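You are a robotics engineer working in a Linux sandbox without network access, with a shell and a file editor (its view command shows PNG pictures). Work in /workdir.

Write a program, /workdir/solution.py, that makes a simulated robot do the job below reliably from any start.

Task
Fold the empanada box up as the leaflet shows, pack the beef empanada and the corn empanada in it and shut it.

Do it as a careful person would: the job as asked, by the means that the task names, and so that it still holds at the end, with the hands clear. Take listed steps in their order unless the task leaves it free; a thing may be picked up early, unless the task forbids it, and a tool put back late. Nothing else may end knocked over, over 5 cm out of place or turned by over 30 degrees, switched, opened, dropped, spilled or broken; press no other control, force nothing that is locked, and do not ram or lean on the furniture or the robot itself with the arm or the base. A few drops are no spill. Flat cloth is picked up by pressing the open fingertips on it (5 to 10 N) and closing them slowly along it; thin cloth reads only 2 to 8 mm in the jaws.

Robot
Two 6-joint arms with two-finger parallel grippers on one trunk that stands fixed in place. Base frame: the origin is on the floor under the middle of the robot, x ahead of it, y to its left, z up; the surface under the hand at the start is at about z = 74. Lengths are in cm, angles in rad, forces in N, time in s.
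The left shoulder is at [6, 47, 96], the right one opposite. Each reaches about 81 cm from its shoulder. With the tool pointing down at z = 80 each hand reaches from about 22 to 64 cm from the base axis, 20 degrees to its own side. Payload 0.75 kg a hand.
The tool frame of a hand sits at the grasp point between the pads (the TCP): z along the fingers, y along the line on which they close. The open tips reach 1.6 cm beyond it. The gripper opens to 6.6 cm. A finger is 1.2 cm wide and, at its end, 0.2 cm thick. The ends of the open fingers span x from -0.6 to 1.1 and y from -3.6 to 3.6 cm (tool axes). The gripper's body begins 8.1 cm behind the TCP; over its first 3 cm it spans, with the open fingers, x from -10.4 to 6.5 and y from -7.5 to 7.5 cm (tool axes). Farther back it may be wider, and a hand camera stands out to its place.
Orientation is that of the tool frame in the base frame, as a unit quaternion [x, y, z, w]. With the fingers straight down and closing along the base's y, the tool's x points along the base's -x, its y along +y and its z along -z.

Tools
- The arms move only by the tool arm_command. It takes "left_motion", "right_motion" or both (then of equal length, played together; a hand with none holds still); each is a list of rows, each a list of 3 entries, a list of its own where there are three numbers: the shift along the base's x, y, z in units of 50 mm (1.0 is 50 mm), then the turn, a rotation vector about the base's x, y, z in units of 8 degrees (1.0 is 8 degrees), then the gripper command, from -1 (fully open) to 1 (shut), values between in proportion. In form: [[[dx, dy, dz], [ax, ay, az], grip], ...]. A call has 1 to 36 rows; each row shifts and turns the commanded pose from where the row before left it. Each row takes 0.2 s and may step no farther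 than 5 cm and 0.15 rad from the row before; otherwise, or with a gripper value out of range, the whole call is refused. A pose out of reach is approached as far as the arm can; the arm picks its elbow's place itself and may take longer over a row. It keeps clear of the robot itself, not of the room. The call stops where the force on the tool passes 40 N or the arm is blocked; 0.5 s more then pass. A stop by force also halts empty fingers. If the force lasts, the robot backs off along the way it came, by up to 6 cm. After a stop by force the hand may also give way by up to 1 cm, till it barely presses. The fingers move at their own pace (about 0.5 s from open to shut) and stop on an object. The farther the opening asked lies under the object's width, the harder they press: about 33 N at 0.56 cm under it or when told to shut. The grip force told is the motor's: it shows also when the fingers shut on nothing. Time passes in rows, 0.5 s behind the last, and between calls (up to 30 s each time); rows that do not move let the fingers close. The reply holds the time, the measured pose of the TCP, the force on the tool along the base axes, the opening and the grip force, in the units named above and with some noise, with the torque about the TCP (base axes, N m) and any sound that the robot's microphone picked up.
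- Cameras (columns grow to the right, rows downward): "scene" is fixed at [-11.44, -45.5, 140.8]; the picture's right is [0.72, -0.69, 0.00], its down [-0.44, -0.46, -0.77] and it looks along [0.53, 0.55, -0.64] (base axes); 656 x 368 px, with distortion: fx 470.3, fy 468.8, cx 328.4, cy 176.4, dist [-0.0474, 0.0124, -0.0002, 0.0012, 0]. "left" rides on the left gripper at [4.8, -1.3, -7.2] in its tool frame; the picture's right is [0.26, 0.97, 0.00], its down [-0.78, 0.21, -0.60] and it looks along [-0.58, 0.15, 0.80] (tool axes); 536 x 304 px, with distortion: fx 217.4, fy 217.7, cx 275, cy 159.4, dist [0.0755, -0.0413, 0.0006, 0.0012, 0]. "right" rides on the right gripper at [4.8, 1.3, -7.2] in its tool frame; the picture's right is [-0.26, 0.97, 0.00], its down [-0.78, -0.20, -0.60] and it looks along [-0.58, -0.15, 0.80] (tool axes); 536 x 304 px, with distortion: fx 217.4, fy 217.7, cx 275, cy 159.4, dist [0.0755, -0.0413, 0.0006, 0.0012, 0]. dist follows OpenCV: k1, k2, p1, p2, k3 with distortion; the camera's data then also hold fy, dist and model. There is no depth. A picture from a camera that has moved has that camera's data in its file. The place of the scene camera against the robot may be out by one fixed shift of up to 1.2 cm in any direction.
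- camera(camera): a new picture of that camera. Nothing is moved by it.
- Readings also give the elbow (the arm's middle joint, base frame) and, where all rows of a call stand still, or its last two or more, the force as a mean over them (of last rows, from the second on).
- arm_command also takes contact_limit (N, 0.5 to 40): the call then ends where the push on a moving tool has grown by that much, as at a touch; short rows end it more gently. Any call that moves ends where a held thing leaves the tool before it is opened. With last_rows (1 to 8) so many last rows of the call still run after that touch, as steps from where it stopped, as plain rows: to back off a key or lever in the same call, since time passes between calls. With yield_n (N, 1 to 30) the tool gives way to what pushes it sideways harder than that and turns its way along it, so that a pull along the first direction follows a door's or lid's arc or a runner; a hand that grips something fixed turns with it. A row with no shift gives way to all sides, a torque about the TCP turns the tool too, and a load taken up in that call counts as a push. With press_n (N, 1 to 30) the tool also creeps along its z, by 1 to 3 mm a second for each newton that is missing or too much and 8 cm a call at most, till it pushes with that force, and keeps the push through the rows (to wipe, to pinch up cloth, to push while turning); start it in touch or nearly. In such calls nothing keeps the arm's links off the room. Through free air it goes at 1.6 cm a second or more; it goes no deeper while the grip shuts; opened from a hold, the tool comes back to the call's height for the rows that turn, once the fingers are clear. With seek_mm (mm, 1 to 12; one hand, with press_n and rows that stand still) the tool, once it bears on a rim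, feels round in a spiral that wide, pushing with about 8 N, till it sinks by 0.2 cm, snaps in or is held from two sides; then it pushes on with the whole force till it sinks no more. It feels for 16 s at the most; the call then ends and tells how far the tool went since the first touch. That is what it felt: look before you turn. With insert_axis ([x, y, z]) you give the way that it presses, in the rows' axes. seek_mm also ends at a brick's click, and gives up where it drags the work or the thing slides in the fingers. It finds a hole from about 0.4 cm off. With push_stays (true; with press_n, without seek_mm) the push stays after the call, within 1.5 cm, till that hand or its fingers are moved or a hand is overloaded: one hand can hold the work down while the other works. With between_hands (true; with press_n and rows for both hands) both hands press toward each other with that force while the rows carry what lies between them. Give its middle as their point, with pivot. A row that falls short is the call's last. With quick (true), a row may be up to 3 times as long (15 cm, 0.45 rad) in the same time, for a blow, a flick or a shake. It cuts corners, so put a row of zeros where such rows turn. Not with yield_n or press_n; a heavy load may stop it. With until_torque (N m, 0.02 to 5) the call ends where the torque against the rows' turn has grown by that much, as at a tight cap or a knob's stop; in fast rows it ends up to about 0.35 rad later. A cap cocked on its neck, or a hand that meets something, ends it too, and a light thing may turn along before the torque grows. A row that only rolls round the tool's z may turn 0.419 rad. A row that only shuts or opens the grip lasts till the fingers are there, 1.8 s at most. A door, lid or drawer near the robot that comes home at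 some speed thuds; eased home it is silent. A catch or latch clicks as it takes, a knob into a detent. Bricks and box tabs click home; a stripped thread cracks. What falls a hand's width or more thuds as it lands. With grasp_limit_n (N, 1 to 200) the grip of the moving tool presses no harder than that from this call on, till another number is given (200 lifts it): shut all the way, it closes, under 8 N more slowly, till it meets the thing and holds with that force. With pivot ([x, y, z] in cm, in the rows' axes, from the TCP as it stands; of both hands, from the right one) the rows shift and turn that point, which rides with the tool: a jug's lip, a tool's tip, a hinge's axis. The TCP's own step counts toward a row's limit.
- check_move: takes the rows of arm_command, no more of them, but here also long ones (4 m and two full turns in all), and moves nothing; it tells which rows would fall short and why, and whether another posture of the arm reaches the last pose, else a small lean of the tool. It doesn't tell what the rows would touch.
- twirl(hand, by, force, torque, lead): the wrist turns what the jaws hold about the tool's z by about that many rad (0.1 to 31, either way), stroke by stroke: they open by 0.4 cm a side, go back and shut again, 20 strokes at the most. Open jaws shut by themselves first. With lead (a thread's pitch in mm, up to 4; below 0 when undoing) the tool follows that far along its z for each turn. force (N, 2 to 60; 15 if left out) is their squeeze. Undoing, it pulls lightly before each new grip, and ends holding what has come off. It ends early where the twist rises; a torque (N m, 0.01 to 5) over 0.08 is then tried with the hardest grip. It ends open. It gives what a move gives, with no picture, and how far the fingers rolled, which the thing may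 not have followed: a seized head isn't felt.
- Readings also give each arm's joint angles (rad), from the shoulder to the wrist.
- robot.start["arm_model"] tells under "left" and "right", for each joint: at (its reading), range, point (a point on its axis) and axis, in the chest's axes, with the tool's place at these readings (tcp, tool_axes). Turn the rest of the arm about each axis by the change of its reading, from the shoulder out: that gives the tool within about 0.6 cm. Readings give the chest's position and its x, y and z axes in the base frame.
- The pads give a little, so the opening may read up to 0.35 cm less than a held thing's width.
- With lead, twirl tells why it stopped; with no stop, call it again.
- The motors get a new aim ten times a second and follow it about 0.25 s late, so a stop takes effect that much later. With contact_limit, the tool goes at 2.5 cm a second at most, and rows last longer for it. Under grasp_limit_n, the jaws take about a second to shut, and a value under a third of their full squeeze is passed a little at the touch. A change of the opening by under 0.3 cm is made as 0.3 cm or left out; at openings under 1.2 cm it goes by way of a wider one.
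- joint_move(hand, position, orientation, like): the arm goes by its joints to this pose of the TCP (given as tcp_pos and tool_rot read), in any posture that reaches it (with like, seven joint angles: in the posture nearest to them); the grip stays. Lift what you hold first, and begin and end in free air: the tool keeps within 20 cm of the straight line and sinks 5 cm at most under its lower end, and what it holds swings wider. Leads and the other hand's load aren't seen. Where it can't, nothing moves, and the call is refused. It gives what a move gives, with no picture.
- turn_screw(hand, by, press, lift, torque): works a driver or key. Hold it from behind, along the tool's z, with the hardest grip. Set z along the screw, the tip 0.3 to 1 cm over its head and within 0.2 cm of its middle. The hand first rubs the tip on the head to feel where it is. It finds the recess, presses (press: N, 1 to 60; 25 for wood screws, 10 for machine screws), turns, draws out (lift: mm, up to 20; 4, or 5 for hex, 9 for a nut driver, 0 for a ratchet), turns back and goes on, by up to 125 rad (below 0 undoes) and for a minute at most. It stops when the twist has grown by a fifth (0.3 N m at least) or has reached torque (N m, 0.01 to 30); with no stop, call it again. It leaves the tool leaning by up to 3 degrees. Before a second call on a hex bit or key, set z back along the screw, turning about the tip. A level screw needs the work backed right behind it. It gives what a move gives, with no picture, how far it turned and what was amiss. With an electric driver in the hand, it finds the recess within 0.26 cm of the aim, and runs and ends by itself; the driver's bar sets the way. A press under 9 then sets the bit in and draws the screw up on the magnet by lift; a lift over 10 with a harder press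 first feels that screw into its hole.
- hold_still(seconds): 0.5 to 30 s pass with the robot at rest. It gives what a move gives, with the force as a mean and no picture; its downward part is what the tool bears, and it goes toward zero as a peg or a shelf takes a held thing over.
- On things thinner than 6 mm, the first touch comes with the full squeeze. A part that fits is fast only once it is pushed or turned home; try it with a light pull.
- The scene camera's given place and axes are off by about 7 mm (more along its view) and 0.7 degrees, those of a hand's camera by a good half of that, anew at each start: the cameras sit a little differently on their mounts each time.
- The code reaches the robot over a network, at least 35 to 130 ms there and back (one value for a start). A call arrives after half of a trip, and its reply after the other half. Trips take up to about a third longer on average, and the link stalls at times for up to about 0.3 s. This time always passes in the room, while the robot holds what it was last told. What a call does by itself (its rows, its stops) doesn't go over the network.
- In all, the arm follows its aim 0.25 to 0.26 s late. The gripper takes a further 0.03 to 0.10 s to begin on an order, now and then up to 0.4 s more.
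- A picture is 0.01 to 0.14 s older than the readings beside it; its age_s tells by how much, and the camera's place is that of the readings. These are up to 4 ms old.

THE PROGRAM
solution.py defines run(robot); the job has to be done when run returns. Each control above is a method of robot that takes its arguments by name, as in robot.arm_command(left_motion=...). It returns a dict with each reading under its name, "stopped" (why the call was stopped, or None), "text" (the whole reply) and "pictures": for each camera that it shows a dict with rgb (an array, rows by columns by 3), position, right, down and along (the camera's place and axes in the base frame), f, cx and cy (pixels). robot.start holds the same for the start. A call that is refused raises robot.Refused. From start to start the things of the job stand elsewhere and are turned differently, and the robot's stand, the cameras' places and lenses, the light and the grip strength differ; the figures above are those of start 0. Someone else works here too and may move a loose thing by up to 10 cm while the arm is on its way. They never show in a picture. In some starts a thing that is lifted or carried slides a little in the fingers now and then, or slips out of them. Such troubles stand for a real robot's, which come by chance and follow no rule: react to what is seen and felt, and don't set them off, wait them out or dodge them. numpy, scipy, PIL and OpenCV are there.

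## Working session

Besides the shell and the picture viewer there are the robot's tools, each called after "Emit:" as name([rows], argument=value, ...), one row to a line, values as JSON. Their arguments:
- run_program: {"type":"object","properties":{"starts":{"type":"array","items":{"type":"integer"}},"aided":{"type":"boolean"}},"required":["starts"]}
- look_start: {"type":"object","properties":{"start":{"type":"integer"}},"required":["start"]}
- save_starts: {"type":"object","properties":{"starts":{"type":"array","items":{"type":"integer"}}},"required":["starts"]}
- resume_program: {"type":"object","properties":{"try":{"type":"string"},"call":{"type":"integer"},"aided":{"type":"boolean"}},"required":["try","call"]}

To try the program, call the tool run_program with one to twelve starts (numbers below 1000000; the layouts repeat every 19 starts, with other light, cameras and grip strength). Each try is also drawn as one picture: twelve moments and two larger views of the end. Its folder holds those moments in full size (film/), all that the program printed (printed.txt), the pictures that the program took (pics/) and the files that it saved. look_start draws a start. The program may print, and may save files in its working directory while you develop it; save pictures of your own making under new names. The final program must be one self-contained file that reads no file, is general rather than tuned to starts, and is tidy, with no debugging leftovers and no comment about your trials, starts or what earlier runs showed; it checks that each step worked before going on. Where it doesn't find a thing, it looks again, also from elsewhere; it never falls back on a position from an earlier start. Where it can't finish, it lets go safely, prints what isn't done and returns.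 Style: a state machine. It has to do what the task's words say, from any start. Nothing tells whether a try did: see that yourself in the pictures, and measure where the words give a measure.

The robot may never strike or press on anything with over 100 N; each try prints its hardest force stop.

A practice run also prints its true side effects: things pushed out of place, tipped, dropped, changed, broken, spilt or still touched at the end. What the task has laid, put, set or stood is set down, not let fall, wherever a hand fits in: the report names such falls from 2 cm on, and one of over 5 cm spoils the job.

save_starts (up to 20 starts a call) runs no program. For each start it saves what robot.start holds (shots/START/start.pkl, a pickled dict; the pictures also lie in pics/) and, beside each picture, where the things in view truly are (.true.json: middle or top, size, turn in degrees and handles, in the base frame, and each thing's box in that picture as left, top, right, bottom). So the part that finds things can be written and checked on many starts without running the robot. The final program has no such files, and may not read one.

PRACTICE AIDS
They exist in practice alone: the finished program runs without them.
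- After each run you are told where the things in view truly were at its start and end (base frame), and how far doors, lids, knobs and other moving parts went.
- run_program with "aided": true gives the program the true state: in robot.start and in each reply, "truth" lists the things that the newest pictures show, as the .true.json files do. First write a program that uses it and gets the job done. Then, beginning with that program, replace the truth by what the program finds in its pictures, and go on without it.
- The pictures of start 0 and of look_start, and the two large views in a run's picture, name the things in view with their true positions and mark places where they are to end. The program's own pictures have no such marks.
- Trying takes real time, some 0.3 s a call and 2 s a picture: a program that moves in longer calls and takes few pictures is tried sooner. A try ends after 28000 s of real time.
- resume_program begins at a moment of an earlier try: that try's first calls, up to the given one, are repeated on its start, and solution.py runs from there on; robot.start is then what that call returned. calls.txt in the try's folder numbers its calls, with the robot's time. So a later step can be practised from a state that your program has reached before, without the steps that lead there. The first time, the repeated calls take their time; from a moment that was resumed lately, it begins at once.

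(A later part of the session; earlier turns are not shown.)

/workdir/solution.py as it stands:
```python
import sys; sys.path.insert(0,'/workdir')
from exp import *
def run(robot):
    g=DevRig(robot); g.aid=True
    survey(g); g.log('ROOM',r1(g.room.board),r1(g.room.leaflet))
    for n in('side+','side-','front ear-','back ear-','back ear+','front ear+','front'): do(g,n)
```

```bash
cd /workdir && cat src/g_look.py src/h_move.py devtools.py
```

```text
# ---------------------------------------------------------------- finding things

def pose_grid(centre, spans, steps):
    axes = [c + step * np.arange(-int(span / step), int(span / step) + 1) for c, span, step in zip(centre, spans, steps)]
    return np.stack(np.meshgrid(*axes, indexing='ij'), -1)


def placed(poses, points):
    """Points of a thing's own frame in the base frame, for each of its poses (x, y, yaw) on the table."""
    c, s = np.cos(poses[..., 2:]), np.sin(poses[..., 2:])
    x, y, z = points.T
    return np.stack([poses[..., :1] + c * x - s * y, poses[..., 1:2] + s * x + c * y, TABLE + z + 0 * c], -1)


def ring(half, count=9):
    """Points along the four sides of a rectangle."""
    shares = np.linspace(-1, 1, count)
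    return vec([[x * half[0], y * half[1], 0] for s in (1, -1) for k in shares for x, y in ((s, k), (k, s))])


def locate(belief, views, inside, outside, material, centre, spans):
    """The pose at which the points `inside` show a thing's material and those `outside` the table, and a score."""
    def scores(poses, blur):
        total = 0
        for view in views:
            own = getattr(view, material)
            for points, image in ((inside, own - view.table), (outside, view.table - own)):
                pixels, depth = view.project(placed(poses, points), *belief.camera(view))
                values = view.sample(cv2.GaussianBlur(image, (0, 0), blur), pixels)
                total = total + (np.nan_to_num(values) * (depth > 3)).mean(1) / 2
        return total

    steps = vec(2, 2, 0.1)
    for blur in (4, 2, 1):
        poses = pose_grid(centre, spans, steps).reshape(-1, 3)
        found = np.concatenate([scores(part, blur) for part in np.array_split(poses, 1 + len(poses) // 8000)])
        centre, spans, steps = poses[found.argmax()], 1.4 * steps, steps / 3
    return centre, found.max()


def locate_box(belief, view, centre, spans):
    frames, eye = panel_frames(belief.angles), belief.camera(view)[1]
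    inside = card_points(belief.angles)[0][len(EDGE_POINT[::2]):][::3]
    rim = (apply(frames[0][EDGE_PANEL], EDGE_POINT) + frames[1][EDGE_PANEL])[::3] * [1, 1, 0]
    outside = np.concatenate([rim + 1.6 * way for way in (EX, -EX, EY, -EY)])
    origin, axes = on_table(centre)
    for above in (outside + 40 * UP, np.tile((eye - origin) @ axes, (len(outside), 1))):
        covered = [first_panel(frames, a, (p - a)[None])[0][0] >= 0 for a, p in zip(above, outside)]
        outside = outside[~np.array(covered)]
    return locate(belief, [view], inside, outside[::len(outside) // 70 + 1], 'pale', centre, spans)


def locate_board(belief, views, centre=(42, -18, 0), spans=(22, 30, 1.6)):
    inside = np.concatenate([ring(BOARD_HALF - 0.8, 6), ring(BOARD_HALF - 3.5, 3)]) + 0.8 * UP
    return locate(belief, views, inside, ring(BOARD_HALF + 1.5, 7), 'wood', centre, spans)


def locate_leaflet(belief, views, centre=(62, 15, 0), spans=(18, 36, 0.8)):
    up = unit(vec(LEAFLET_DEEP, 0, LEAFLET_HIGH))
    foot = np.outer(np.linspace(-1, 1, 13), EY) * (LEAFLET_HALF - 1)
    ends = vec([s * (LEAFLET_HALF - 1) * EY + k * up for s in (1, -1) for k in (2, 4, 6, 9)])
    inside = np.concatenate([foot + 1.0 * up, ends, foot[::3] + 12 * up, foot[::3] + 24 * up])
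    return locate(belief, views, inside, np.concatenate([foot - 1.2 * EX, ends * [1, 1.12, 1]]), 'pale', centre, spans)


def locate_table(belief, views):
    """The convex outline of the table top, as far as it shows."""
    cells = pose_grid((45, 15), (35, 75), (1, 1))
    points = np.concatenate([cells, np.full(cells.shape[:2] + (1,), TABLE)], -1)
    green = np.zeros(cells.shape[:2], np.uint8)
    for view in views:
        pixels, depth = view.project(points, *belief.camera(view))
        shown = (np.nan_to_num(view.sample(view.table, pixels)) > 0.7) & (depth > 3)
        green |= cv2.morphologyEx(shown.astype(np.uint8), cv2.MORPH_OPEN, np.ones((3, 3)))
    count, labels, stats, _ = cv2.connectedComponentsWithStats(green)
    large = np.flatnonzero(stats[1:, cv2.CC_STAT_AREA] > 0.2 * stats[1:, cv2.CC_STAT_AREA].max(initial=0)) + 1
    if len(large) == 0:
        return None
    return cv2.convexHull(cells[np.isin(labels, large)].astype(np.float32))[:, 0].astype(float)


def match_box(belief, view, guess=None):
    """Fit the box model to a view, from the believed pose or from a guess; absorbs a good fit and tells so."""
    R, t, jacobian, before = belief.prediction(view)
    start = None
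    if guess is not None:
        (axes, eye), (origin, turned) = belief.camera(view), on_table(guess)
        start = np.concatenate([(eye - origin) @ turned - t, rotvec(turned.T @ axes @ R.T), np.zeros(COUNT)])
    fit = fit_box(view, R, t, belief.angles, before, start)
    if fit is None:
        return False
    change, after, view.marks = fit
    matched, shown = view.marks.matched.sum(), (~view.marks.hidden).sum()
    good = matched >= max(20, 0.6 * shown) and change @ np.linalg.solve(before, change) < 60
    if good:
        belief.absorb(jacobian, before, change, after)
    return good


# ---------------------------------------------------------------- looking

CAMERA_PLACE, CAMERA_AIM = vec(4.8, 0, -7.2), unit(vec(-0.68, 0, 0.73))
PARKED = {'left': vec(27, 42, 100), 'right': vec(27, -38, 100)}


def park(rig, arm):
    rig.travel(arm, PARKED[arm.hand], tool_axes(-UP, turn_z(SIGN[arm.hand] * 0.4) @ EY))


def viewpoints(rig, arm, target, distances=(27, 34)):
    """Reachable tool poses from which a hand's camera sees a point well, with their joint angles."""
    poses = []
    for heading in rad(np.arange(0, 360, 20)):
        toward = turn_z(heading) @ EX
        for lean in (-30, -15, 0, 15):
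            R = tool_axes(leaning(toward, lean), np.cross(UP, toward))
            poses += [(target - R @ (CAMERA_PLACE + distance * CAMERA_AIM), R) for distance in distances]
    p, R = (vec([pose[k] for pose in poses]) for k in (0, 1))
    q = rig.belief.joints(arm.hand, p, R, sag=False)
    clear = (rig.room.clearance(hand_balls(p, R, OPEN)) - RADII).min(1)
    good = (joint_margin(q) > 0.1) & (clear > 4) & (np.abs(q[:, 3]) < 1.3) & (q[:, 4] > 0.5) & (p[:, 2] > TABLE + 11)
    return p[good], R[good], q[good]


def look_with(rig, arm):
    view = rig.view(arm.hand)
    if not arm.mounted and arm.opening > OPEN - 0.1:
        arm.mounted = rig.belief.calibrate_mount(view)
    return view


def find_box(rig, views, centre, spans):
    """Search the views for the box round a pose; tells whether the model then fitted one of them."""
    belief, guesses = rig.belief, []
    halves = [vec(0, 0, 0), vec(0, 0, np.pi)] if spans[2] > 1.5 else [ZERO]
    for view in views:
        guesses += [(*locate_box(belief, view, centre + half, spans), view) for half in halves]
    for pose, _, view in sorted(guesses, key=lambda guess: -guess[1]):
        trial = copy.deepcopy(belief)
        trial.expect_box(*pose, 3, 0.12)
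        if match_box(trial, view) and view.marks.matched.sum() > 45:
            belief.take_over(trial)
            return True
    return False


def calibrate(rig, arm, count):
    """Look at the box in several different postures, which tells the arm's errors; returns the views."""
    origin, axes = on_table(rig.belief.pose)
    middle = origin + 6 * axes[:, 1]
    nearer = middle + 9 * axes[:, 1] * np.sign((shoulder(arm.hand) - middle) @ axes[:, 1])
    p, R, q = (np.concatenate(part) for part in zip(viewpoints(rig, arm, middle), viewpoints(rig, arm, nearer)))
    views, tried = [], [arm.q]
    while len(views) < count and len(tried) <= count + 3 and len(q):
        k = cdist(q * [1, 1, 1, 1.5, 1.5, 0.6], vec(tried) * [1, 1, 1, 1.5, 1.5, 0.6]).min(1).argmax()
        tried.append(q[k])
        try:
            rig.travel(arm, p[k], R[k])
        except Trouble:
            continue
        view = look_with(rig, arm)
        if match_box(rig.belief, view) or match_box(
                rig.belief, view, locate_box(rig.belief, view, rig.belief.pose, (7, 7, 0.25))[0]):
            views.append(view)
    park(rig, arm)
    return views


def map_room(rig, views):
    board, board_score = locate_board(rig.belief, views)
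    leaflet, leaflet_score = locate_leaflet(rig.belief, views)
    rig.room.board = board if board_score > 0.5 else None
    rig.room.leaflet = leaflet if leaflet_score > 0.5 else None
    rig.room.table = locate_table(rig.belief, views)


def survey(rig):
    views = [rig.view(camera, picture) for camera, picture in rig.robot.start['pictures'].items()]
    for view in views:
        if view.camera in rig.arms:
            rig.arms[view.camera].mounted = rig.belief.calibrate_mount(view)
    for arm in rig.arms.values():
        rig.jump(arm, inverse(arm.hand, PARKED[arm.hand], tool_axes(-UP, turn_z(SIGN[arm.hand] * 0.4) @ EY)))
    views.append(rig.view('scene'))
    if not find_box(rig, [view for view in views if view.camera != 'right'], vec(40, 20, 0), (20, 28, np.pi / 2)):
        raise Trouble('the box was not found')
    for view in views:
        if not hasattr(view, 'marks'):
            match_box(rig.belief, view)
    map_room(rig, views)
    views += calibrate(rig, rig.left, 4) + calibrate(rig, rig.right, 4)
    map_room(rig, views)


class Moved(Trouble):
    """The box is not where it was."""


def check_box(rig, arm):
    """Refine the box's pose with a hand's camera just before that hand touches it."""
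    before = rig.belief.pose
    rig.belief.loosen_box(0.4, 0.02)
    view = look_with(rig, arm)
    if not match_box(rig.belief, view) and (~view.marks.hidden).sum() > 30:
        raise Moved('the box is not where it was')
    if norm((rig.belief.pose - before) * [1, 1, 15]) > 2.0:
        raise Moved('the box has shifted')


def observe(rig, about=ZERO):
    """Look at the box from above, round a point of its frame, and bring the belief up to date."""
    rig.belief.loosen_box(0.8, 0.04)
    origin, axes = on_table(rig.belief.pose)
    arm = rig.left
    p, R, q = viewpoints(rig, arm, origin + axes @ about, (27,))
    k = (norm(q - arm.q, axis=1) / 6 + R[:, 2] @ CAMERA_AIM).argmin()
    rig.travel(arm, p[k], R[k])
    view = look_with(rig, arm)
    if not match_box(rig.belief, view) and not find_box(rig, [view], rig.belief.pose, (14, 14, 0.7)):
        raise Trouble('the box was not found')


# ---------------------------------------------------------------- moving the box about

CENTROID = vec([[0, 6.4, 0]])
HOME = vec(39, 25, np.pi)
TRUNK_RADIUS = 17.0


class Handle:
    """A way to take the box along: pressing on a flat panel, or gripping a standing side."""

    def __init__(self, hand, point, R, pivot, pressed, cost):
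        self.hand, self.point, self.R, self.pivot, self.pressed, self.cost = hand, point, R, pivot, pressed, cost

    def usable(self, rig, poses):
        """At which box poses the arm reaches this handle and keeps clear of the room."""
        p = placed(poses, (self.point - self.R @ self.pivot)[None])[:, 0]
        R = turn_z(poses[:, 2]) @ self.R
        good = joint_margin(rig.belief.joints(self.hand, p, R, sag=False)) > 0.07
        balls = hand_balls(p[good], R[good], OPEN if self.pressed else 3.0)
        good[good] = ((rig.room.clearance(balls) - RADII).min(1) > 1.2) & (rig.room.inside_table(p[good]) > 4)
        return good


def handles(angles):
    found = []
    for name in ('side+', 'side-'):
        if abs(deg(angles[INDEX[name]]) - 90) < 25:
            found += [Handle(hand, vec(HINGE[INDEX[name], 0], y, 1.8), tool_axes(leaning(EY, lean), side * EX), TIP,
                             False, abs(lean) / 3 + (hand == 'right') * 3)
                      for hand in SIGN for y in (3.5, -3.5) for lean in (0, 25, -25) for side in (1, -1)]
    if not found:
        holds = holds_on(lying_flat(angles, ('floor', 'back', 'lid', 'front', 'side+', 'side-')), standing_points(angles))
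        found = [Handle('left', spot, R, pivot, True, abs(lean) / 3 + norm(spot - CENTROID) / 2)
                 for spot, R, pivot, lean in holds[::7] if 0 < lean < 30]
    return found


class Chart:
    """A grid of box poses round the present one, and which of them are free."""

    def __init__(self, rig, turning):
        self.rig, here = rig, rig.belief.pose
        poses = pose_grid(here, (30, 40, 3.7 * turning), (1.5, 2.0, rad(10)))
        poses = poses[np.abs(poses[:, 0, 0, 0] - 40) < 19][:, np.abs(poses[0, :, 0, 1] - 16) < 31]
        self.shape, self.poses = poses.shape[:3], poses.reshape(-1, 3)
        self.start = norm(self.poses - here, axis=1).argmin()
        card = card_points(rig.belief.angles)[0][:len(EDGE_POINT[::2]):3]
        points = placed(self.poses, card)
        self.room = np.min([rig.room.flat_clearance(points).min(1),
                            norm(points[..., :2], axis=-1).min(1) - TRUNK_RADIUS,
                            np.where(card[:, 2] > 3, points[..., 0] - PLATE_FRONT, 99).min(1),
                            rig.room.inside_table(placed(self.poses, CENTROID))[:, 0] - 4], 0)
        self.free = self.room > min(1.2, self.room[self.start] - 0.1)
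        index = np.arange(len(self.poses)).reshape(self.shape)
        links = [(index[tuple(slice(max(0, -k), n - max(0, k)) for k, n in zip(step, self.shape))].ravel(),
                  index[tuple(slice(max(0, k), n - max(0, -k)) for k, n in zip(step, self.shape))].ravel())
                 for step in np.argwhere(np.ones((3, 3, 3)))[:13] - 1]
        self.a, self.b = np.concatenate(links, 1)
        self.length = (norm((self.poses[self.a] - self.poses[self.b]) * [1, 1, 12], axis=1)
                       * (1 + 0.5 * np.clip(4 - self.room[self.a], 0, 4)))

    def costs(self, handle):
        """How far it is to each pose by this handle, and from which pose each is reached."""
        usable = self.free.copy()
        usable[usable] = handle.usable(self.rig, self.poses[usable])
        both = usable[self.a] & usable[self.b]
        graph = coo_matrix((self.length[both], (self.a[both], self.b[both])), (len(usable),) * 2)
        return dijkstra(graph, directed=False, indices=self.start, return_predecessors=True)


def plan_move(rig, suits, least):
    """A handle and a route to a pose that `suits` (a scoring function) better than `least`; None if there is none."""
    here = rig.belief.pose
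    ways = [handle for handle in handles(rig.belief.angles) if handle.usable(rig, here[None])[0]]
    if not ways:
        return None
    ways = sorted(ways, key=lambda handle: handle.cost)[:14]
    chart = Chart(rig, not ways[0].pressed)
    costs, parents = (np.array(part) for part in zip(*(chart.costs(handle) for handle in ways)))
    costs += vec([handle.cost for handle in ways])[:, None]
    away = chart.poses - HOME
    price = (costs.min(0) / 500 + norm(away[:, :2], axis=1) / 100 + np.abs(wrap(away[:, 2])) / 5
             + np.clip(3 - chart.room, 0, 3) / 10)
    best, value = None, -np.inf
    for k in np.argsort(price)[:min(2500, np.isfinite(price).sum())]:
        if 1 - price[k] <= value:
            break
        score = suits(chart.poses[k], max(least, value + price[k]))
        if score > least and score - price[k] > value:
            best, value = k, score - price[k]
    if best is None or best == chart.start:
        return None
    way, route = costs[:, best].argmin(), [best]
    while route[-1] != chart.start:
        route.append(parents[way, route[-1]])
    return ways[way], chart.poses[route[::-1]]


def move_box(rig, handle, route):
    arm, high = rig.arms[handle.hand], 3.5 if handle.pressed else 5.5
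    rig.approach(arm, handle.point + high * UP, handle.R, handle.pivot, OPEN)
    check_box(rig, arm)
    if handle.pressed:
        rig.play(rig.path(arm).to(handle.point + 0.6 * UP).to(handle.point, push=-11 * UP, rows=3))
    else:
        rig.play(rig.path(arm).to(handle.point + 4 * UP, gap=4.0).to(handle.point, step=1.2).to(gap=0, rows=3),
                 grasp_limit_n=18)
        if not 0.03 < arm.opening < 0.7:
            raise Trouble('the side is not in the fingers')
    route = route + np.linspace(1, 0, len(route))[:, None] * (rig.belief.pose - route[0])
    for _ in range(2):
        route[1:-1] = (route[:-2] + 2 * route[1:-1] + route[2:]) / 4
    path = Path(arm)
    for pose in route[1:]:
        origin, axes = on_table(pose)
        path.to(origin + axes @ handle.point, axes @ handle.R, step=1.8)
    rig.play(path)
    rig.belief.expect_box(*route[-1], 1.0, 0.05)
    path = rig.path(arm) if handle.pressed else rig.path(arm).to(gap=3.0, rows=3)
    rig.play(path.by(high * UP, push=ZERO, rows=3).to(gap=OPEN), grasp_limit_n=200)
"development only: logging, snapshots, truth"
import sys,os,glob,pickle,types,time,re
def load(parts=None):
    m=types.ModuleType('sol'); sys.modules['sol']=m
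    for f in sorted(glob.glob('/workdir/src/[a-y]_*.py')): exec(compile(open(f).read(),f,'exec'),m.__dict__)
    return m
S=load(); globals().update({k:v for k,v in S.__dict__.items() if not k.startswith('__')})
TN={'front':'front wall','top':'wall top','inner':'inner wall','back':'back wall','lid':'lid','flap':'lid flap','side+':'right side','side-':'left side','front ear+':'right front ear','front ear-':'left front ear','back ear+':'right back ear','back ear-':'left back ear','wing+':'right lid wing','wing-':'left lid wing'}
SH={'front':'F','top':'T','inner':'I','back':'B','lid':'L','flap':'Fl','side+':'S+','side-':'S-','front ear+':'Ef+','front ear-':'Ef-','back ear+':'Eb+','back ear-':'Eb-','wing+':'W+','wing-':'W-'}
r1=lambda x,n=1:np.round(np.asarray(x,float),n).tolist()
class Spy:
    "wraps the robot: counts calls, keeps the newest truth, logs"
    def __init__(s,robot,n=0): s._r=robot; s.n=n; s.start=robot.start; s.Refused=robot.Refused; s.T={}; s.last={}; s.t=0; s.f=open('log.txt','w'); s.note(robot.start); s.tag=''; s.t=0
    def note(s,r):
        s.fresh={t['name']:t for t in r.get('truth',[]) or []}; s.T.update(s.fresh); s.t=r.get('time_s',s.t)
    def log(s,*a): print(*a,file=s.f,flush=True)
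    def ang(s,n): return s.T.get('empanada box '+TN[n],{}).get('now',0)
    def pose(s): b=s.T['empanada box']; return b['centre'][0],b['centre'][1],rad(b['yaw'])
    def state(s,names=None):
        b=s.fresh.get('empanada box'); o=f"{b['centre'][0]},{b['centre'][1]},{b['yaw']:.0f}"+(f" z{b['centre'][2]-74.15:.1f}" if b['centre'][2]>74.25 else '')+(f" t{b['tilt']}" if b['tilt'] else '') if b else 'box?'
        last=s.last; now={n:(lambda a:round(a,1) if abs(a)<6 and abs(a)>0.45 else round(a))(s.fresh['empanada box '+t]['now']) for n,t in TN.items() if 'empanada box '+t in s.fresh}
        s.last={**last,**now}; return o+' '+' '.join(f'{SH[n]}={a}' for n,a in now.items() if a!=last.get(n,0))
    def __getattr__(s,k):
        def call(**kw):
            r=getattr(s._r,k)(**kw); s.n+=1; s.note(r); return r
        return call
def sheet(ims,cols,path='/workdir/v/a.png'):
    h,w=ims[0].shape[:2]; ims=[cv2.resize(i,(w,h)) for i in ims]
    while len(ims)%cols: ims.append(np.zeros_like(ims[0]))
    cv2.imwrite(path,np.vstack([np.hstack(ims[i:i+cols]) for i in range(0,len(ims),cols)]))
def draw(view,m,sc=1):
    im=cv2.resize(view.rgb[...,::-1].astype(np.uint8),None,fx=sc,fy=sc,interpolation=cv2.INTER_CUBIC)
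    if m is not None:
        for uv,k,ok,h in zip(m.pixels,m.kind,m.matched,m.hidden):
            if ok or not h: cv2.circle(im,tuple(np.round((uv+0.5)*sc-0.5).astype(int).tolist()),1,[(0,255,0),(255,255,0),(255,0,255)][k] if ok else (0,0,255),-1)
    return im
class DevRig(Rig):
    def __init__(s,robot,resume=None):
        s.spy=Spy(robot,resume[1] if resume else 0); super().__init__(s.spy); s.snaps={}; s.log=s.spy.log; s.rec=[]; s.aid=False; hook(s)
        if resume:
            s.snaps={k:v for k,v in pickle.load(open(glob.glob(f'/workdir/runs/{resume[0]}_*')[0]+'/snaps.pkl','rb')).items() if k<=resume[1]}
            s.belief,s.arms,s.spy.T,s.mem,s.room=pickle.loads(s.snaps[max(s.snaps)]); s.left,s.right=s.arms['left'],s.arms['right']; s.read(robot.start)
        else: s.mem={}
    def snap(s): s.snaps[s.spy.n]=pickle.dumps((s.belief,s.arms,s.spy.T,s.mem,s.room)); pickle.dump(s.snaps,open('snaps.pkl','wb'))
    def play(s,*paths,tag='',**kw):
        err=None
        try: super().play(*paths,**kw)
        except Trouble as e: err=e
        o=f'{s.spy.n} {tag or sys._getframe(1).f_code.co_name}'
        if o.endswith('travel') and not err: s.snap(); return
        for p in paths:
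            a=p.arm; P,R=a.pose(); P2,R2=a.aim(); e=(P+R@a.pivot-P2-R2@a.pivot)@p.axes
            o+=f" |{a.hand[0]} e{r1(e,2)} {deg(norm(rotvec(R@R2.T))):.1f} F{r1(vec(s.reply[a.hand+'_ft_force'])@p.axes,0)}".replace('.0,',',').replace('.0]',']').replace(', ',',')+(f" o{a.opening}/{s.reply[a.hand+'_finger_force']:.0f}" if a.opening<6.5 and a.opening>0.03 else '')
        ex=[l for l in s.reply['text'].split('\n') if l and not l.startswith(('time_s','left_','right_','chest','left joints','right joints','stops so far'))]
        s.log(o,'|',s.spy.state(),*ex,*([f'TROUBLE {err}'] if err else [])); s.snap()
        if err: raise err
    def jump(s,*a): super().jump(*a); s.snap()
    def view(s,camera,picture=None):
        if picture is None:
            picture=s.robot.camera(camera=camera)['pictures'][camera]
        v=super().view(camera,picture); v.n=s.spy.n
        pickle.dump(dict(pic=picture,camera=camera,joints=getattr(v,'joints',None),mount=getattr(v,'mount',None),belief=s.belief,truth=s.spy.fresh,T=s.spy.T),open(f'v{v.n:03d}_{camera}.pkl','wb'))
        cv2.imwrite(f'p{v.n:03d}_{camera}.png',picture['rgb'][:,:,::-1]); s.snap()
        if s.aid: s.aided_angles()
        return v
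    def aided_angles(s,dev=3):
        for n in TN: s.belief.expect_angle(n,s.spy.ang(n),dev if abs(s.spy.ang(n))>1.5 else 0.5)
    def peek(s,camera,absorb=True,aided=True):
        v=s.view(camera); b=s.belief
        if aided: s.aided_angles()
        R,t,J,C=b.prediction(v); f=fit_box(v,R,t,b.angles,C)
        if f is None: s.log(v.n,'no fit'); return
        m=f[2]; cv2.imwrite(f'p{v.n:03d}_{camera}.png',draw(v,m)); q=m.matched.sum()/max(1,(~m.hidden).sum())
        if absorb and q>0.5: b.absorb(J,C,f[0],f[1])
        s.log(v.n,'look',camera,f'{m.matched.sum()}/{(~m.hidden).sum()} d',r1(f[0][:3],2),r1(deg(f[0][3:6])),'sd',r1(np.sqrt(np.diag(f[1]))[:3],2),'box',r1(b.mean[b.BOX[:2]]),f'{deg(b.mean[b.BOX[5]]):.1f}','|',s.spy.state(),'|',' '.join(f'{SH[n]}~{b.angle(n):.0f}' for n in TN if abs(b.angle(n)-s.spy.ang(n))>3)); s.snap(); return f

_match=S.match_box
def hook(g):
    def match(belief,view,guess=None):
        p0=belief.pose; ok=_match(belief,view,guess); m=getattr(view,'marks',None); d=belief.pose-p0
        if m is not None: cv2.imwrite(f'p{view.n:03d}_{view.camera}.png',draw(view,m))
        t=g.spy.T.get('empanada box'); e=f" err{r1(belief.pose[:2]-t['centre'][:2])},{deg(wrap(belief.pose[2]-rad(t['yaw']))):.0f}" if t else ''
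        g.log(view.n,'look',view.camera[0],'ok' if ok else 'BAD',f'{m.matched.sum()}/{(~m.hidden).sum()}' if m is not None else '',f'd{r1(d[:2],2)},{deg(d[2]):.1f}'+e,'|',g.spy.state(),'|',' '.join(f'{SH[n]}~{belief.angle(n):.0f}' for n in TN if abs(belief.angle(n)-g.spy.ang(n))>4 and g.spy.T)); g.snap(); return ok
    S.match_box=match
```

```bash
cd /workdir && cat src/b_vision.py; cat ll mont.py mock.py
```

```text
# ---------------------------------------------------------------- seeing

OUTLINE_EDGE, CUT_EDGE, CREASE = 0, 1, 2


class View:
    """An undistorted picture with its colour features and the camera's given pose."""

    def __init__(self, picture):
        u, _, v = np.linalg.svd(np.column_stack([picture[k] for k in ('right', 'down', 'along')]))
        self.R, self.t = u @ v, vec(picture['position'])
        self.focal = vec(picture['f'], picture.get('fy', picture['f']))
        self.centre = vec(picture['cx'], picture['cy'])
        matrix = np.column_stack([np.diag([*self.focal, 1])[:, :2], [*self.centre, 1]])
        self.rgb = cv2.undistort(picture['rgb'], matrix, vec(picture.get('dist', [0] * 5))).astype(np.float32)
        self.size = vec(self.rgb.shape[1::-1])
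        log = np.log(cv2.GaussianBlur(self.rgb, (0, 0), 0.6) + 6)
        self.pink = log @ np.float32([0.6, -1, 0.4])
        self.light = log.mean(-1)
        self.brown = log[..., 0] - log[..., 2]
        self.features = np.dstack([self.pink, self.light, self.brown])
        self.dark = min(4.3, np.percentile(self.light, 75) - 0.8)
        self.split = self.card_table_split()
        self.classify()

    def card_table_split(self):
        """The pinkness halfway between the green table's and the card's."""
        split, pink = -0.062, self.pink[(self.light > self.dark + 0.3) & (self.brown < 0.45)]
        for _ in range(3):
            near = pink[np.abs(pink - split) < 0.1]
            table, card = near[near < split], near[near > split]
            if min(len(table), len(card)) > 1500:
                split = np.clip((np.median(table) + np.median(card)) / 2, -0.095, -0.03)
        return split

    def classify(self):
        """How much each pixel looks like the table, like card or paper, like food, and like the board or food."""
        def above(image, level, width):
            return np.clip((image - level) / width + 0.5, 0, 1)

        green = (self.pink < self.split) & (self.light > self.dark) & (self.brown < 0.45)
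        self.warm = self.brown - (np.median(self.brown[green]) if green.sum() > 500 else 0.15)
        bright, pinkish = above(self.light, self.dark, 0.2), above(self.pink, self.split, 0.03)
        plain = 1 - above(self.warm, 0.25, 0.1)
        self.table, self.pale = bright * plain * (1 - pinkish), bright * plain * pinkish
        self.food = above(self.warm, 0.42, 0.1) * above(self.light, self.dark - 0.4, 0.2)
        self.wood = np.maximum(self.food, (1 - bright) * pinkish * above(self.warm, 0.1, 0.1))

    def project(self, points, R, t):
        c = (points - t) @ R
        return self.centre + self.focal * c[..., :2] / np.maximum(c[..., 2:], 0.3), c[..., 2]

    def rays(self, pixels, R):
        return np.column_stack([(pixels - self.centre) / self.focal, np.ones(len(pixels))]) @ R.T

    def sample(self, image, pixels):
        """Image values at these pixels; NaN outside the picture."""
        grid = np.clip(pixels, -9, 9999).astype(np.float32).reshape(len(pixels), -1, 2)
        values = cv2.remap(image, grid, None, cv2.INTER_LINEAR, borderValue=(np.nan,) * 4)
        return values.reshape(pixels.shape[:-1] + image.shape[2:])

    def edge_geometry(self, points, along, outward, R, t):
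        """Pixels and picture normals of edge points, and how they move along these with the point."""
        pixels, depth = self.project(points, R, t)
        tangent = unit(self.project(points + 0.02 * along, R, t)[0] - pixels)
        normal = np.column_stack([-tangent[:, 1], tangent[:, 0]])
        away = self.project(points + 0.02 * outward, R, t)[0] - pixels
        normal *= np.sign((normal * away).sum(1) + 1e-12)[:, None]
        gain = normal * self.focal / depth[:, None]
        gain = np.column_stack([gain, -(gain * (pixels - self.centre) / self.focal).sum(1)]) @ R.T
        return pixels, normal, gain


class Marks:
    """The box's edges that a camera at R, t (box frame) should see, and their derivatives."""

    def __init__(self, view, R, t, angles):
        frames = panel_frames(angles)
        axes = frames[0][EDGE_PANEL]
        points = apply(axes, EDGE_POINT) + frames[1][EDGE_PANEL]
        along, out, normal = apply(axes, EDGE_ALONG), apply(axes, EDGE_OUT), axes[:, :, 2]
        distance, ray = norm(points - t, axis=1), unit(points - t)
        pixel_size = distance / view.focal[0]
        aside = unit(np.cross(ray, along))
        aside *= np.sign((aside * out).sum(1) + 1e-9)[:, None]
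        pixels, depth = view.project(points, R, t)
        _, other = first_panel(frames, t, ray, EDGE_PANEL)
        seen = ((depth > 2) & (pixels > 4).all(1) & (pixels < view.size - 5).all(1)
                & (np.abs((ray * along).sum(1)) < 0.97) & (other > distance - 0.35))
        corner = points + normal * HALF * np.sign((aside * normal).sum(1))[:, None]
        face = points - normal * HALF * np.sign((ray * normal).sum(1))[:, None]
        on_card = first_panel(frames, t, corner + 2.5 * aside * pixel_size[:, None] - t)[0] >= 0
        outline = seen & ~on_card
        cut = (seen & on_card & (EDGE_HINGE < 0) & (-(ray * out).sum(1) * 2 * HALF > 1.2 * pixel_size)
               & (points[:, 2] > 0.6))
        crease = (seen & on_card & (EDGE_HINGE == EDGE_PANEL) & (np.abs(angles[EDGE_PANEL]) < 0.12)
                  & (np.abs((ray * normal).sum(1)) > 0.3) & ~MOVED_BY[EDGE_PANEL, INDEX['front']])
        chosen = np.concatenate([np.flatnonzero(mask) for mask in (outline, cut, crease)])
        points = np.concatenate([corner[outline], points[cut], face[crease]])
        self.kind = np.repeat([OUTLINE_EDGE, CUT_EDGE, CREASE], [outline.sum(), cut.sum(), crease.sum()])
        self.panel = EDGE_PANEL[chosen]
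        self.pixels, self.normal, gain = view.edge_geometry(points, along[chosen], aside[chosen], R, t)
        pivots, hinge_axes = apply(frames[0], HINGE) + frames[1], apply(frames[0], AXIS)
        by_hinge = np.einsum('nk,njk->nj', gain, np.cross(hinge_axes, points[:, None] - pivots))
        self.jacobian = np.column_stack([-gain, -np.cross(points - t, gain), by_hinge * MOVED_BY[self.panel]])
        self.view = view

    def responses(self, reach):
        """How well each mark's kind of edge shows at each offset along its normal, and where it is hidden."""
        view, pad = self.view, 6
        steps = np.arange(-reach - pad, reach + pad + 1)
        tangent = self.normal[:, ::-1] * [1, -1]
        pixels = (self.pixels[:, None, None] + steps[:, None, None] * self.normal[:, None, None]
                  + vec(-2, 0, 2)[:, None] * tangent[:, None, None])
        values = view.sample(view.features, pixels)
        dark = ~(values[..., 1].min(2) > view.dark)
        pink, light, brown = np.moveaxis(np.nan_to_num(values.mean(2)), -1, 0)

        def at(profile, *offsets):
            return np.mean([profile[:, pad + k:profile.shape[1] - pad + k] for k in offsets], 0)

        def cardlike(pinkness):
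            return np.clip((pinkness - view.split) / 0.03 + 0.5, 0, 1)

        outline = ((at(pink, -1, -2) - at(pink, 1, 2)) / 0.05
                   * cardlike(at(pink, -2, -3)) * (1 - cardlike(at(pink, 3, 4))))
        cut = (at(brown, -1, 0, 0, 1) - np.maximum(at(brown, 4), at(brown, -4))) / 0.06
        crease = ((np.minimum(at(light, 4, 5), at(light, -4, -5)) - at(light, -1, 0, 0, 1)) / 0.03
                  * cardlike(at(pink, 0)))
        hidden = at(dark, -5, -3, 3, 5) > 0
        return np.choose(self.kind[:, None], [outline, cut, crease]) * ~hidden, hidden

    def search(self, reach):
        """Find each mark's edge within `reach` pixels; sets its offset and weight."""
        response, hidden = self.responses(reach + 1)
        steps, middle = np.arange(-reach, reach + 1), response[:, 1:-1]
        peak = (middle >= response[:, :-2]) & (middle > response[:, 2:]) & (middle > 0.6)
        score = peak * (np.minimum(middle, 1.5) * np.exp(-1.4 * (steps / reach)**2) + 0.01 * middle)
        best, n = score.argmax(1), np.arange(len(score))
        a, b, c = (response[n, best + k] for k in range(3))
        self.offset = (steps[best] + 0.5 * (a - c) / np.minimum(a - 2 * b + c, -1e-6)
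                       - 0.9 * (self.kind == OUTLINE_EDGE))
        self.weight = (score[n, best] > 0) * np.clip(b / 1.5, 0, 1) * vec(1, 0.7, 0.7)[self.kind]
        self.hidden = hidden[:, reach + 1]


def robust_step(jacobian, offset, weight, scale, prior_information, prior_offset):
    """One robust least-squares step, and the information that the measurements carry."""
    step = np.zeros(jacobian.shape[1])
    for width in (2, 1, 1, 1, 1):
        w = weight / (1 + ((offset - jacobian @ step) / (scale * width))**2) / (2 * scale)**2
        information = jacobian.T @ (jacobian * w[:, None])
        step = np.linalg.solve(information + prior_information,
                               jacobian.T @ (w * offset) - prior_information @ prior_offset)
    return step, information


def fit_box(view, R, t, angles, covariance, start=None, reaches=(24, 16, 10, 6, 4, 3, 3)):
    """Change of the camera's pose (box frame) and of the hinges that lays the model on the picture."""
    prior = np.linalg.inv(covariance)
    change = np.zeros(len(prior)) if start is None else start.copy()
    for reach in reaches:
        marks = Marks(view, turn(change[3:6]) @ R, t + change[:3], angles + change[6:])
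        if len(marks.kind) < 10:
            return None
        marks.search(reach)
        step, information = robust_step(marks.jacobian, marks.offset, marks.weight, max(0.7, reach / 5),
                                        prior, change)
        change += step
    marks.matched = (marks.weight > 0) & (np.abs(marks.offset - marks.jacobian @ step) < 1.8)
    return change, np.linalg.inv(information + prior), marks


def fit_mount(view, R, t):
    """Shift and turn of a hand camera from its given pose R, t (tool frame), from the open fingertips."""
    corners = vec([-0.49, 3.35, 0.07], [-0.08, 3.28, 1.67], [0.91, 3.3, 1.67], [1.48, 3.3, 0.07])
    shares = np.linspace(0.15, 0.85, 6)[:, None]
    points = np.concatenate([a + (b - a) * shares for a, b in zip(corners, corners[1:])])
    along = np.repeat(np.diff(corners, axis=0), len(shares), 0)
    outward = np.cross(along, EY)
    points, along, outward = (np.concatenate([v, v * [1, -1, 1]]) for v in (points, along, outward))
    prior, change, grey = np.diag(vec([0.3] * 3 + [0.004] * 3)**-2), np.zeros(6), view.rgb.mean(-1)
    for reach in (22, 14, 8, 4, 3):
        pixels, normal, gain = view.edge_geometry(points, along, outward, turn(change[3:]) @ R, t + change[:3])
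        steps = np.arange(-reach - 2, reach + 3)
        profile = np.nan_to_num(view.sample(grey, pixels[:, None] + steps[:, None] * normal[:, None]))
        rise = (profile[:, 3:-1] - profile[:, 1:-3]) * (profile[:, 4:] + 8 > 1.35 * (profile[:, :-4] + 8))
        rise *= profile[:, :-4] < 95
        best, n = np.clip(rise.argmax(1), 1, 2 * reach - 1), np.arange(len(rise))
        a, b, c = (rise[n, best + k] for k in (-1, 0, 1))
        offset = best - reach + np.clip(0.5 * (a - c) / np.minimum(a - 2 * b + c, -1e-6), -1, 1)
        jacobian = np.column_stack([-gain, -np.cross(points - t - change[:3], gain)])
        step, information = robust_step(jacobian, offset, (b > 12) * 1.0, max(0.6, reach / 5), prior, change)
        change += step
    matched = (b > 12) & (np.abs(offset - jacobian @ step) < 1.2)
    return (change, np.linalg.inv(information + prior)) if matched.sum() >= 28 else None


class Belief:
    """A Kalman filter over the arms' and cameras' errors, the box's pose and its hinge angles."""

    ARM = {'left': 0, 'right': 22}
    OFFSETS, SAG, BASE, MOUNT = np.arange(6), np.arange(6, 10), np.arange(10, 16), np.arange(16, 22)
    SCENE, BOX, HINGES = np.arange(44, 50), np.arange(50, 56), np.arange(56, 56 + COUNT)
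    PICTURE_NOISE = np.diag(vec([0.08] * 3 + [0.004] * 3 + [0.002] * COUNT)**2)

    def __init__(self):
        arm = ([0.02] * 3 + [0.06] * 3 + [0.001, 0.002, 0.015, 0.015]
               + [0.4] * 3 + [0.008] * 3 + [0.3] * 3 + [0.004] * 3)
        self.spread = np.diag(vec(2 * arm + [0.9] * 3 + [0.009] * 3 + [1e-3] * (6 + COUNT))**2)
        self.mean = np.zeros(len(self.spread))
        self.mean[self.BOX[2]] = TABLE
        self.has_box = False

    @property
    def angles(self):
        return self.mean[self.HINGES]

    @property
    def pose(self):
        return self.mean[self.BOX[[0, 1, 5]]]

    def angle(self, name):
        return deg(self.angles[INDEX[name]])

    def box(self, state=None):
        """The box frame's origin and axes."""
        x, y, z, roll, pitch, yaw = (self.mean if state is None else state)[self.BOX]
        return vec(x, y, z), turn_z(yaw) @ turn(vec(roll, pitch, 0))

    def take_over(self, other):
        self.mean, self.spread, self.has_box = other.mean, other.spread, other.has_box

    def reset(self, indices, mean, deviation):
        self.mean[indices] = mean
        self.spread[indices, :] = self.spread[:, indices] = 0
        self.spread[indices, indices] = np.square(deviation)

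    def expect_box(self, x, y, yaw, shift, twist):
        self.has_box = True
        self.reset(self.BOX, [x, y, TABLE, 0, 0, yaw], [shift, shift, 0.01, 0.002, 0.002, twist])

    def loosen_box(self, shift, twist):
        self.expect_box(*self.pose, shift, twist)

    def expect_angle(self, name, degrees, deviation):
        self.reset(self.HINGES[[INDEX[name]]], rad(degrees), rad(deviation))

    def joint_errors(self, hand, q, state):
        sag = np.concatenate([[0], state[self.ARM[hand] + self.SAG], [0]])
        return state[self.ARM[hand] + self.OFFSETS] + sag * gravity_torques(hand, q)

    def tool(self, hand, q, state=None):
        """Where the tool truly is at these joint readings."""
        state = self.mean if state is None else state
        base = state[self.ARM[hand] + self.BASE]
        p, R = linkage(hand, q + self.joint_errors(hand, q, state))[:2]
        return shoulder(hand) + base[:3] + turn(base[3:]) @ (p - shoulder(hand)), turn(base[3:]) @ R

    def joints(self, hand, p, R, sag=True):
        """The joint readings that truly put the tool there."""
        base = self.mean[self.ARM[hand] + self.BASE]
        q = inverse(hand, shoulder(hand) + (p - shoulder(hand) - base[:3]) @ turn(base[3:]), turn(-base[3:]) @ R)
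        if sag and np.isfinite(q).all():
            return q - self.joint_errors(hand, q, self.mean)
        return q - self.mean[self.ARM[hand] + self.OFFSETS]

    def camera(self, view, state=None):
        """The true axes and place of the camera that took this view."""
        state = self.mean if state is None else state
        if view.camera == 'scene':
            return turn(state[self.SCENE[3:]]) @ view.R, view.t + state[self.SCENE[:3]]
        p, R = self.tool(view.camera, view.joints, state)
        mount = state[self.ARM[view.camera] + self.MOUNT]
        return R @ turn(mount[3:]) @ view.mount[0], p + R @ (view.mount[1] + mount[:3])

    def camera_on_box(self, view, state=None):
        (R, t), (origin, axes) = self.camera(view, state), self.box(state)
        return axes.T @ R, (t - origin) @ axes

    def prediction(self, view):
        """The camera's pose in the box frame, and the derivatives and covariance of it and the hinges."""
        R, t = self.camera_on_box(view)
        jacobian = np.zeros((6 + COUNT, len(self.mean)))
        jacobian[6:, self.HINGES] = np.eye(COUNT)
        own = self.SCENE if view.camera == 'scene' else self.ARM[view.camera] + np.arange(22)
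        for k in (*own, *self.BOX):
            state = self.mean.copy()
            state[k] += 1e-5
            R2, t2 = self.camera_on_box(view, state)
            jacobian[:6, k] = np.concatenate([t2 - t, rotvec(R2 @ R.T)]) / 1e-5
        return R, t, jacobian, jacobian @ self.spread @ jacobian.T + self.PICTURE_NOISE

    def absorb(self, jacobian, before, change, after):
        """Take in a fit that moved a prediction by `change` and narrowed it from `before` to `after`."""
        gain = self.spread @ jacobian.T @ np.linalg.inv(before)
        self.mean = self.mean + gain @ change
        spread = self.spread - gain @ (before - after) @ gain.T
        self.spread = (spread + spread.T) / 2

    def calibrate_mount(self, view):
        fit = fit_mount(view, *view.mount)
        if fit is not None:
            indices = self.ARM[view.camera] + self.MOUNT
            self.mean[indices] = fit[0]
            self.spread[np.ix_(indices, indices)] = fit[1]
        return fit is not None
#!/bin/bash
d=$(ls -d /workdir/runs/${2:-}* | tail -1); echo $d; tail -n ${1:-200} $d/log.txt | cut -c1-230; tail -5 $d/printed.txt
import sys,glob,cv2,numpy as np
d=sorted(glob.glob('/workdir/runs/*'))[-1] if sys.argv[1]=='last' else glob.glob(f'/workdir/runs/{sys.argv[1]}*')[0]
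pat=sys.argv[2] if len(sys.argv)>2 else ''
cols=int(sys.argv[3]) if len(sys.argv)>3 else 3
sc=float(sys.argv[4]) if len(sys.argv)>4 else 1
fs=sorted(glob.glob(d+'/p[0-9]*.png'))
import re
fs=[f for f in fs if re.search(pat,f.split('/')[-1])]
ims=[]
for f in fs:
    m=cv2.resize(cv2.imread(f),(int(536*sc),int(304*sc)),interpolation=cv2.INTER_CUBIC if sc>1 else cv2.INTER_AREA); cv2.putText(m,f.split('/')[-1][1:-4],(3,15),0,0.55,(0,255,255),1); ims.append(m)
while len(ims)%cols: ims.append(np.zeros_like(ims[0]))
cv2.imwrite('/workdir/v/a.png',np.vstack([np.hstack(ims[i:i+cols]) for i in range(0,len(ims),cols)])); print(d,len(fs))
"kinematic stand-in for the robot with perfect seeing, to test planning: python3 mock.py START..."
import sys,os,runpy,copy,traceback; sys.path.insert(0,'/workdir')
from devtools import *
import devtools,vis0
class Mock:
    class Refused(Exception): pass
    def __init__(s,i):
        s.start=pickle.load(open(f'/workdir/shots/{i}/start.pkl','rb')); s.th={t['name']:t for t in vis0.startthings(i)}; s.room=pickle.load(open(f'/workdir/v/room{i}.pkl','rb'))
        s.start['truth']=[]; s.r={k:v for k,v in s.start.items() if k!='pictures'}; s.r['text']=''
        s.c={h:(vec(s.r[h+'_tcp_pos']),Rotation.from_quat(s.r[h+'_tool_rot']).as_matrix()) for h in SIGN}; s.rows=0; s.calls=0; s.pics=0; s.lim=200
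    def reply(s):
        s.calls+=1
        for h,(p,R) in s.c.items():
            s.r[h+'_tcp_pos']=p.tolist(); s.r[h+'_tool_rot']=Rotation.from_matrix(R).as_quat().tolist(); s.r[h+'_joint angles']=np.insert(inverse(h,p,R),2,0).tolist()
        return dict(s.r)
    def arm_command(s,**k):
        s.lim=k.get('grasp_limit_n',s.lim)
        for h in SIGN:
            rows=k.get(h+'_motion') or []; assert len(rows)<=36
            for d,w,g in rows:
                assert norm(d)<=1 and norm(w)*rad(8)<=0.15 and -1<=g<=1,(d,w,g)
                s.c[h]=(s.c[h][0]+5*vec(d),turn(vec(w)*rad(8))@s.c[h][1]); s.r[h+'_opening']=max(0.3 if s.lim>10 else 4.2,3.3*(1-g)); s.rows+=1
        return s.reply()
    def hold_still(s,seconds): return s.reply()
    def joint_move(s,hand,position,orientation,like): s.c[hand]=(vec(position),Rotation.from_quat(orientation).as_matrix()); return s.reply()
    def camera(s,camera): s.pics+=1; return dict(s.reply(),pictures={camera:None})
def patch(m):
    def view(s,camera,picture=None):
        if picture is None: s.robot.camera(camera=camera)
        return types.SimpleNamespace(camera=camera,n=0)
    def find(rig,*a): rig.belief.expect_box(*m.room['box'],1,.1); return True
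    def room(rig,*a): rig.room.board,rig.room.leaflet,rig.room.table=m.room['board'],m.room['leaflet'],m.room['table']
    DevRig.view=view; DevRig.snap=lambda s:0; devtools.hook=lambda g:0; S.match_box=lambda *a:True; S.find_box=find; S.map_room=room; Belief.calibrate_mount=lambda *a:True
    if os.path.exists('/workdir/mock_extra.py'): exec(open('/workdir/mock_extra.py').read(),globals(),dict(m=m))
if __name__=='__main__':
  for i in sys.argv[1:]:
    os.makedirs(f'/tmp/mock/{i}',exist_ok=True); os.chdir(f'/tmp/mock/{i}'); m=Mock(int(i)); patch(m); t=time.time()
    try: runpy.run_path(os.environ.get('SOL','/workdir/solution.py'))['run'](m); r='ok'
    except Trouble as e: r=f'TROUBLE {e} '+' '.join(f.name for f in traceback.extract_tb(e.__traceback__)[2:])
    L=open('log.txt').read().split('\n')
    print(i,r,f'{m.rows*0.2:.0f}s {m.calls}c {m.pics}p cpu{time.time()-t:.0f}',' '.join('M' if l[:4]=='MOVE' else re.search(r' (\d\.\d)\d (.)',l).expand(r'\2\1') for l in L if l[:4] in('MOVE','JOB ')),flush=True)
```

Emit:
run_program(starts=[0], aided=true)

```text
start 0: the program crashed; ended at 401 s after 151 calls; force stops 0; side effects: ebox back is still touched; ebox lid is still touched; picture: runs/020_start0/film.png
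truly, at the start (base frame, cm): empanada box middle [41.8, 21.8, 74.1], turned 164.0 degrees; beef empanada middle [34.4, -21.6, 76.1], turned 32.0 degrees; empanada box inside top [41.7, 21.7, 74.3], turned 164.0 degrees; corn empanada middle [38.7, -30.7, 76.1], turned 17.0 degrees; serving board middle [36.5, -26.1, 74.4], turned 25.0 degrees; empanada box lid flap middle [34.0, -5.3, 74.1], turned to 0.0 degrees (shut 90.0, open 0.0); empanada box left lid wing middle [45.4, 0.4, 74.1], turned to 0.0 degrees (shut 90.0, open 0.0); empanada box lid middle [36.5, 3.3, 74.1], turned to 0.0 degrees (shut 90.0, open 0.0); empanada box right back ear middle [29.1, 15.2, 74.1], turned to 0.0 degrees (shut 90.0, open 0.0); empanada box back wall middle [39.1, 12.3, 74.1], turned to -0.0 degrees (shut 90.0, open 0.0); empanada box right lid wing middle [27.3, 5.6, 74.1], turned to 0.0 degrees (shut 90.0, open 0.0); empanada box right side middle [31.8, 24.7, 74.1], turned to 0.0 degrees (shut 90.0, open 0.0); empanada box left back ear middle [49.1, 9.5, 74.1], turned to 0.0 degrees (shut 90.0, open 0.0); empanada box left side middle [51.8, 19.0, 74.1], turned to 0.0 degrees (shut 90.0, open 0.0); empanada box front wall middle [44.5, 31.4, 74.1], turned to -0.0 degrees (shut 90.0, open 0.0); empanada box right front ear middle [34.6, 34.5, 74.1], turned to -0.0 degrees (shut 90.0, open 0.0)
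truly, at the end (base frame, cm): empanada box middle [42.1, 23.4, 74.2], turned 168.0 degrees; beef empanada middle [34.4, -21.6, 76.1], turned 32.0 degrees; empanada box inside top [42.1, 23.2, 74.3], turned 168.0 degrees; corn empanada middle [38.7, -30.7, 76.1], turned 17.0 degrees; empanada box back wall middle [40.0, 13.7, 74.1], turned to -0.1 degrees (shut 90.0, open 0.0); empanada box lid middle [38.0, 4.5, 74.1], turned to 0.1 degrees (shut 90.0, open 0.0); empanada box right back ear middle [29.9, 15.9, 74.2], turned to 0.0 degrees (shut 90.0, open 0.0); empanada box right lid wing middle [28.8, 6.2, 74.2], turned to 0.2 degrees (shut 90.0, open 0.0); empanada box right front ear middle [34.2, 35.5, 74.2], turned to 0.0 degrees (shut 90.0, open 0.0); empanada box left lid wing middle [47.2, 2.2, 74.2], turned to 0.1 degrees (shut 90.0, open 0.0); empanada box lid flap middle [36.1, -4.3, 74.2], turned to 0.1 degrees (shut 90.0, open 0.0); empanada box left back ear middle [50.2, 11.5, 74.2], turned to 0.4 degrees (shut 90.0, open 0.0); empanada box right side middle [32.0, 25.6, 74.2], turned to 0.1 degrees (shut 90.0, open 0.0); empanada box wall top middle [44.8, 35.6, 74.2], turned to -0.0 degrees (shut 90.0, open 0.0); empanada box front wall middle [44.3, 33.1, 74.2], turned to 0.1 degrees (shut 90.0, open 0.0); empanada box inner wall middle [45.4, 38.1, 74.2], turned to 0.0 degrees (shut 90.0, open 0.0)
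truly, parts that move: empanada box lid flap turns from 90 (shut) to 0 (open) degrees: 0 at the start, 0 to 0.1 on the way, 0.1 at the end; empanada box left lid wing turns from 90 (shut) to 0 (open) degrees: 0 at the start, 0 to 0.1 on the way, 0.1 at the end; empanada box lid turns from 90 (shut) to 0 (open) degrees: 0 at the start, 0 to 0.3 on the way, 0.1 at the end; empanada box right back ear turns from 90 (shut) to 0 (open) degrees: 0 at the start, 0 to 0 on the way, 0 at the end; empanada box back wall turns from 90 (shut) to 0 (open) degrees: -0 at the start, -0.1 to -0 on the way, -0.1 at the end; empanada box right lid wing turns from 90 (shut) to 0 (open) degrees: 0 at the start, 0 to 0.2 on the way, 0.2 at the end; empanada box right side turns from 90 (shut) to 0 (open) degrees: 0 at the start, 0 to 0.1 on the way, 0.1 at the end; empanada box left back ear turns from 90 (shut) to 0 (open) degrees: 0 at the start, 0 to 0.5 on the way, 0.4 at the end
Traceback (most recent call last):
  File "solution.py", line 6, in run
    for n in('side+','side-','front ear-','back ear-','back ear+','front ear+','front'): do(g,n)
                                                                                         ~~^^^^^
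  File "/workdir/exp.py", line 27, in do
    arm,holder,way=begin(g,job,s); job.perform(g,arm,holder,way)
                   ~~~~~^^^^^^^^^
  File "/workdir/exp.py", line 21, in begin
    g.approach(arm,*job.hover(way)); check_box(g,arm); return arm,holder,way
                                     ~~~~~~~~~^^^^^^^
  File "/workdir/src/g_look.py", line 207, in check_box
    raise Moved('the box is not where it was')
sol.Moved: the box is not where it was
```

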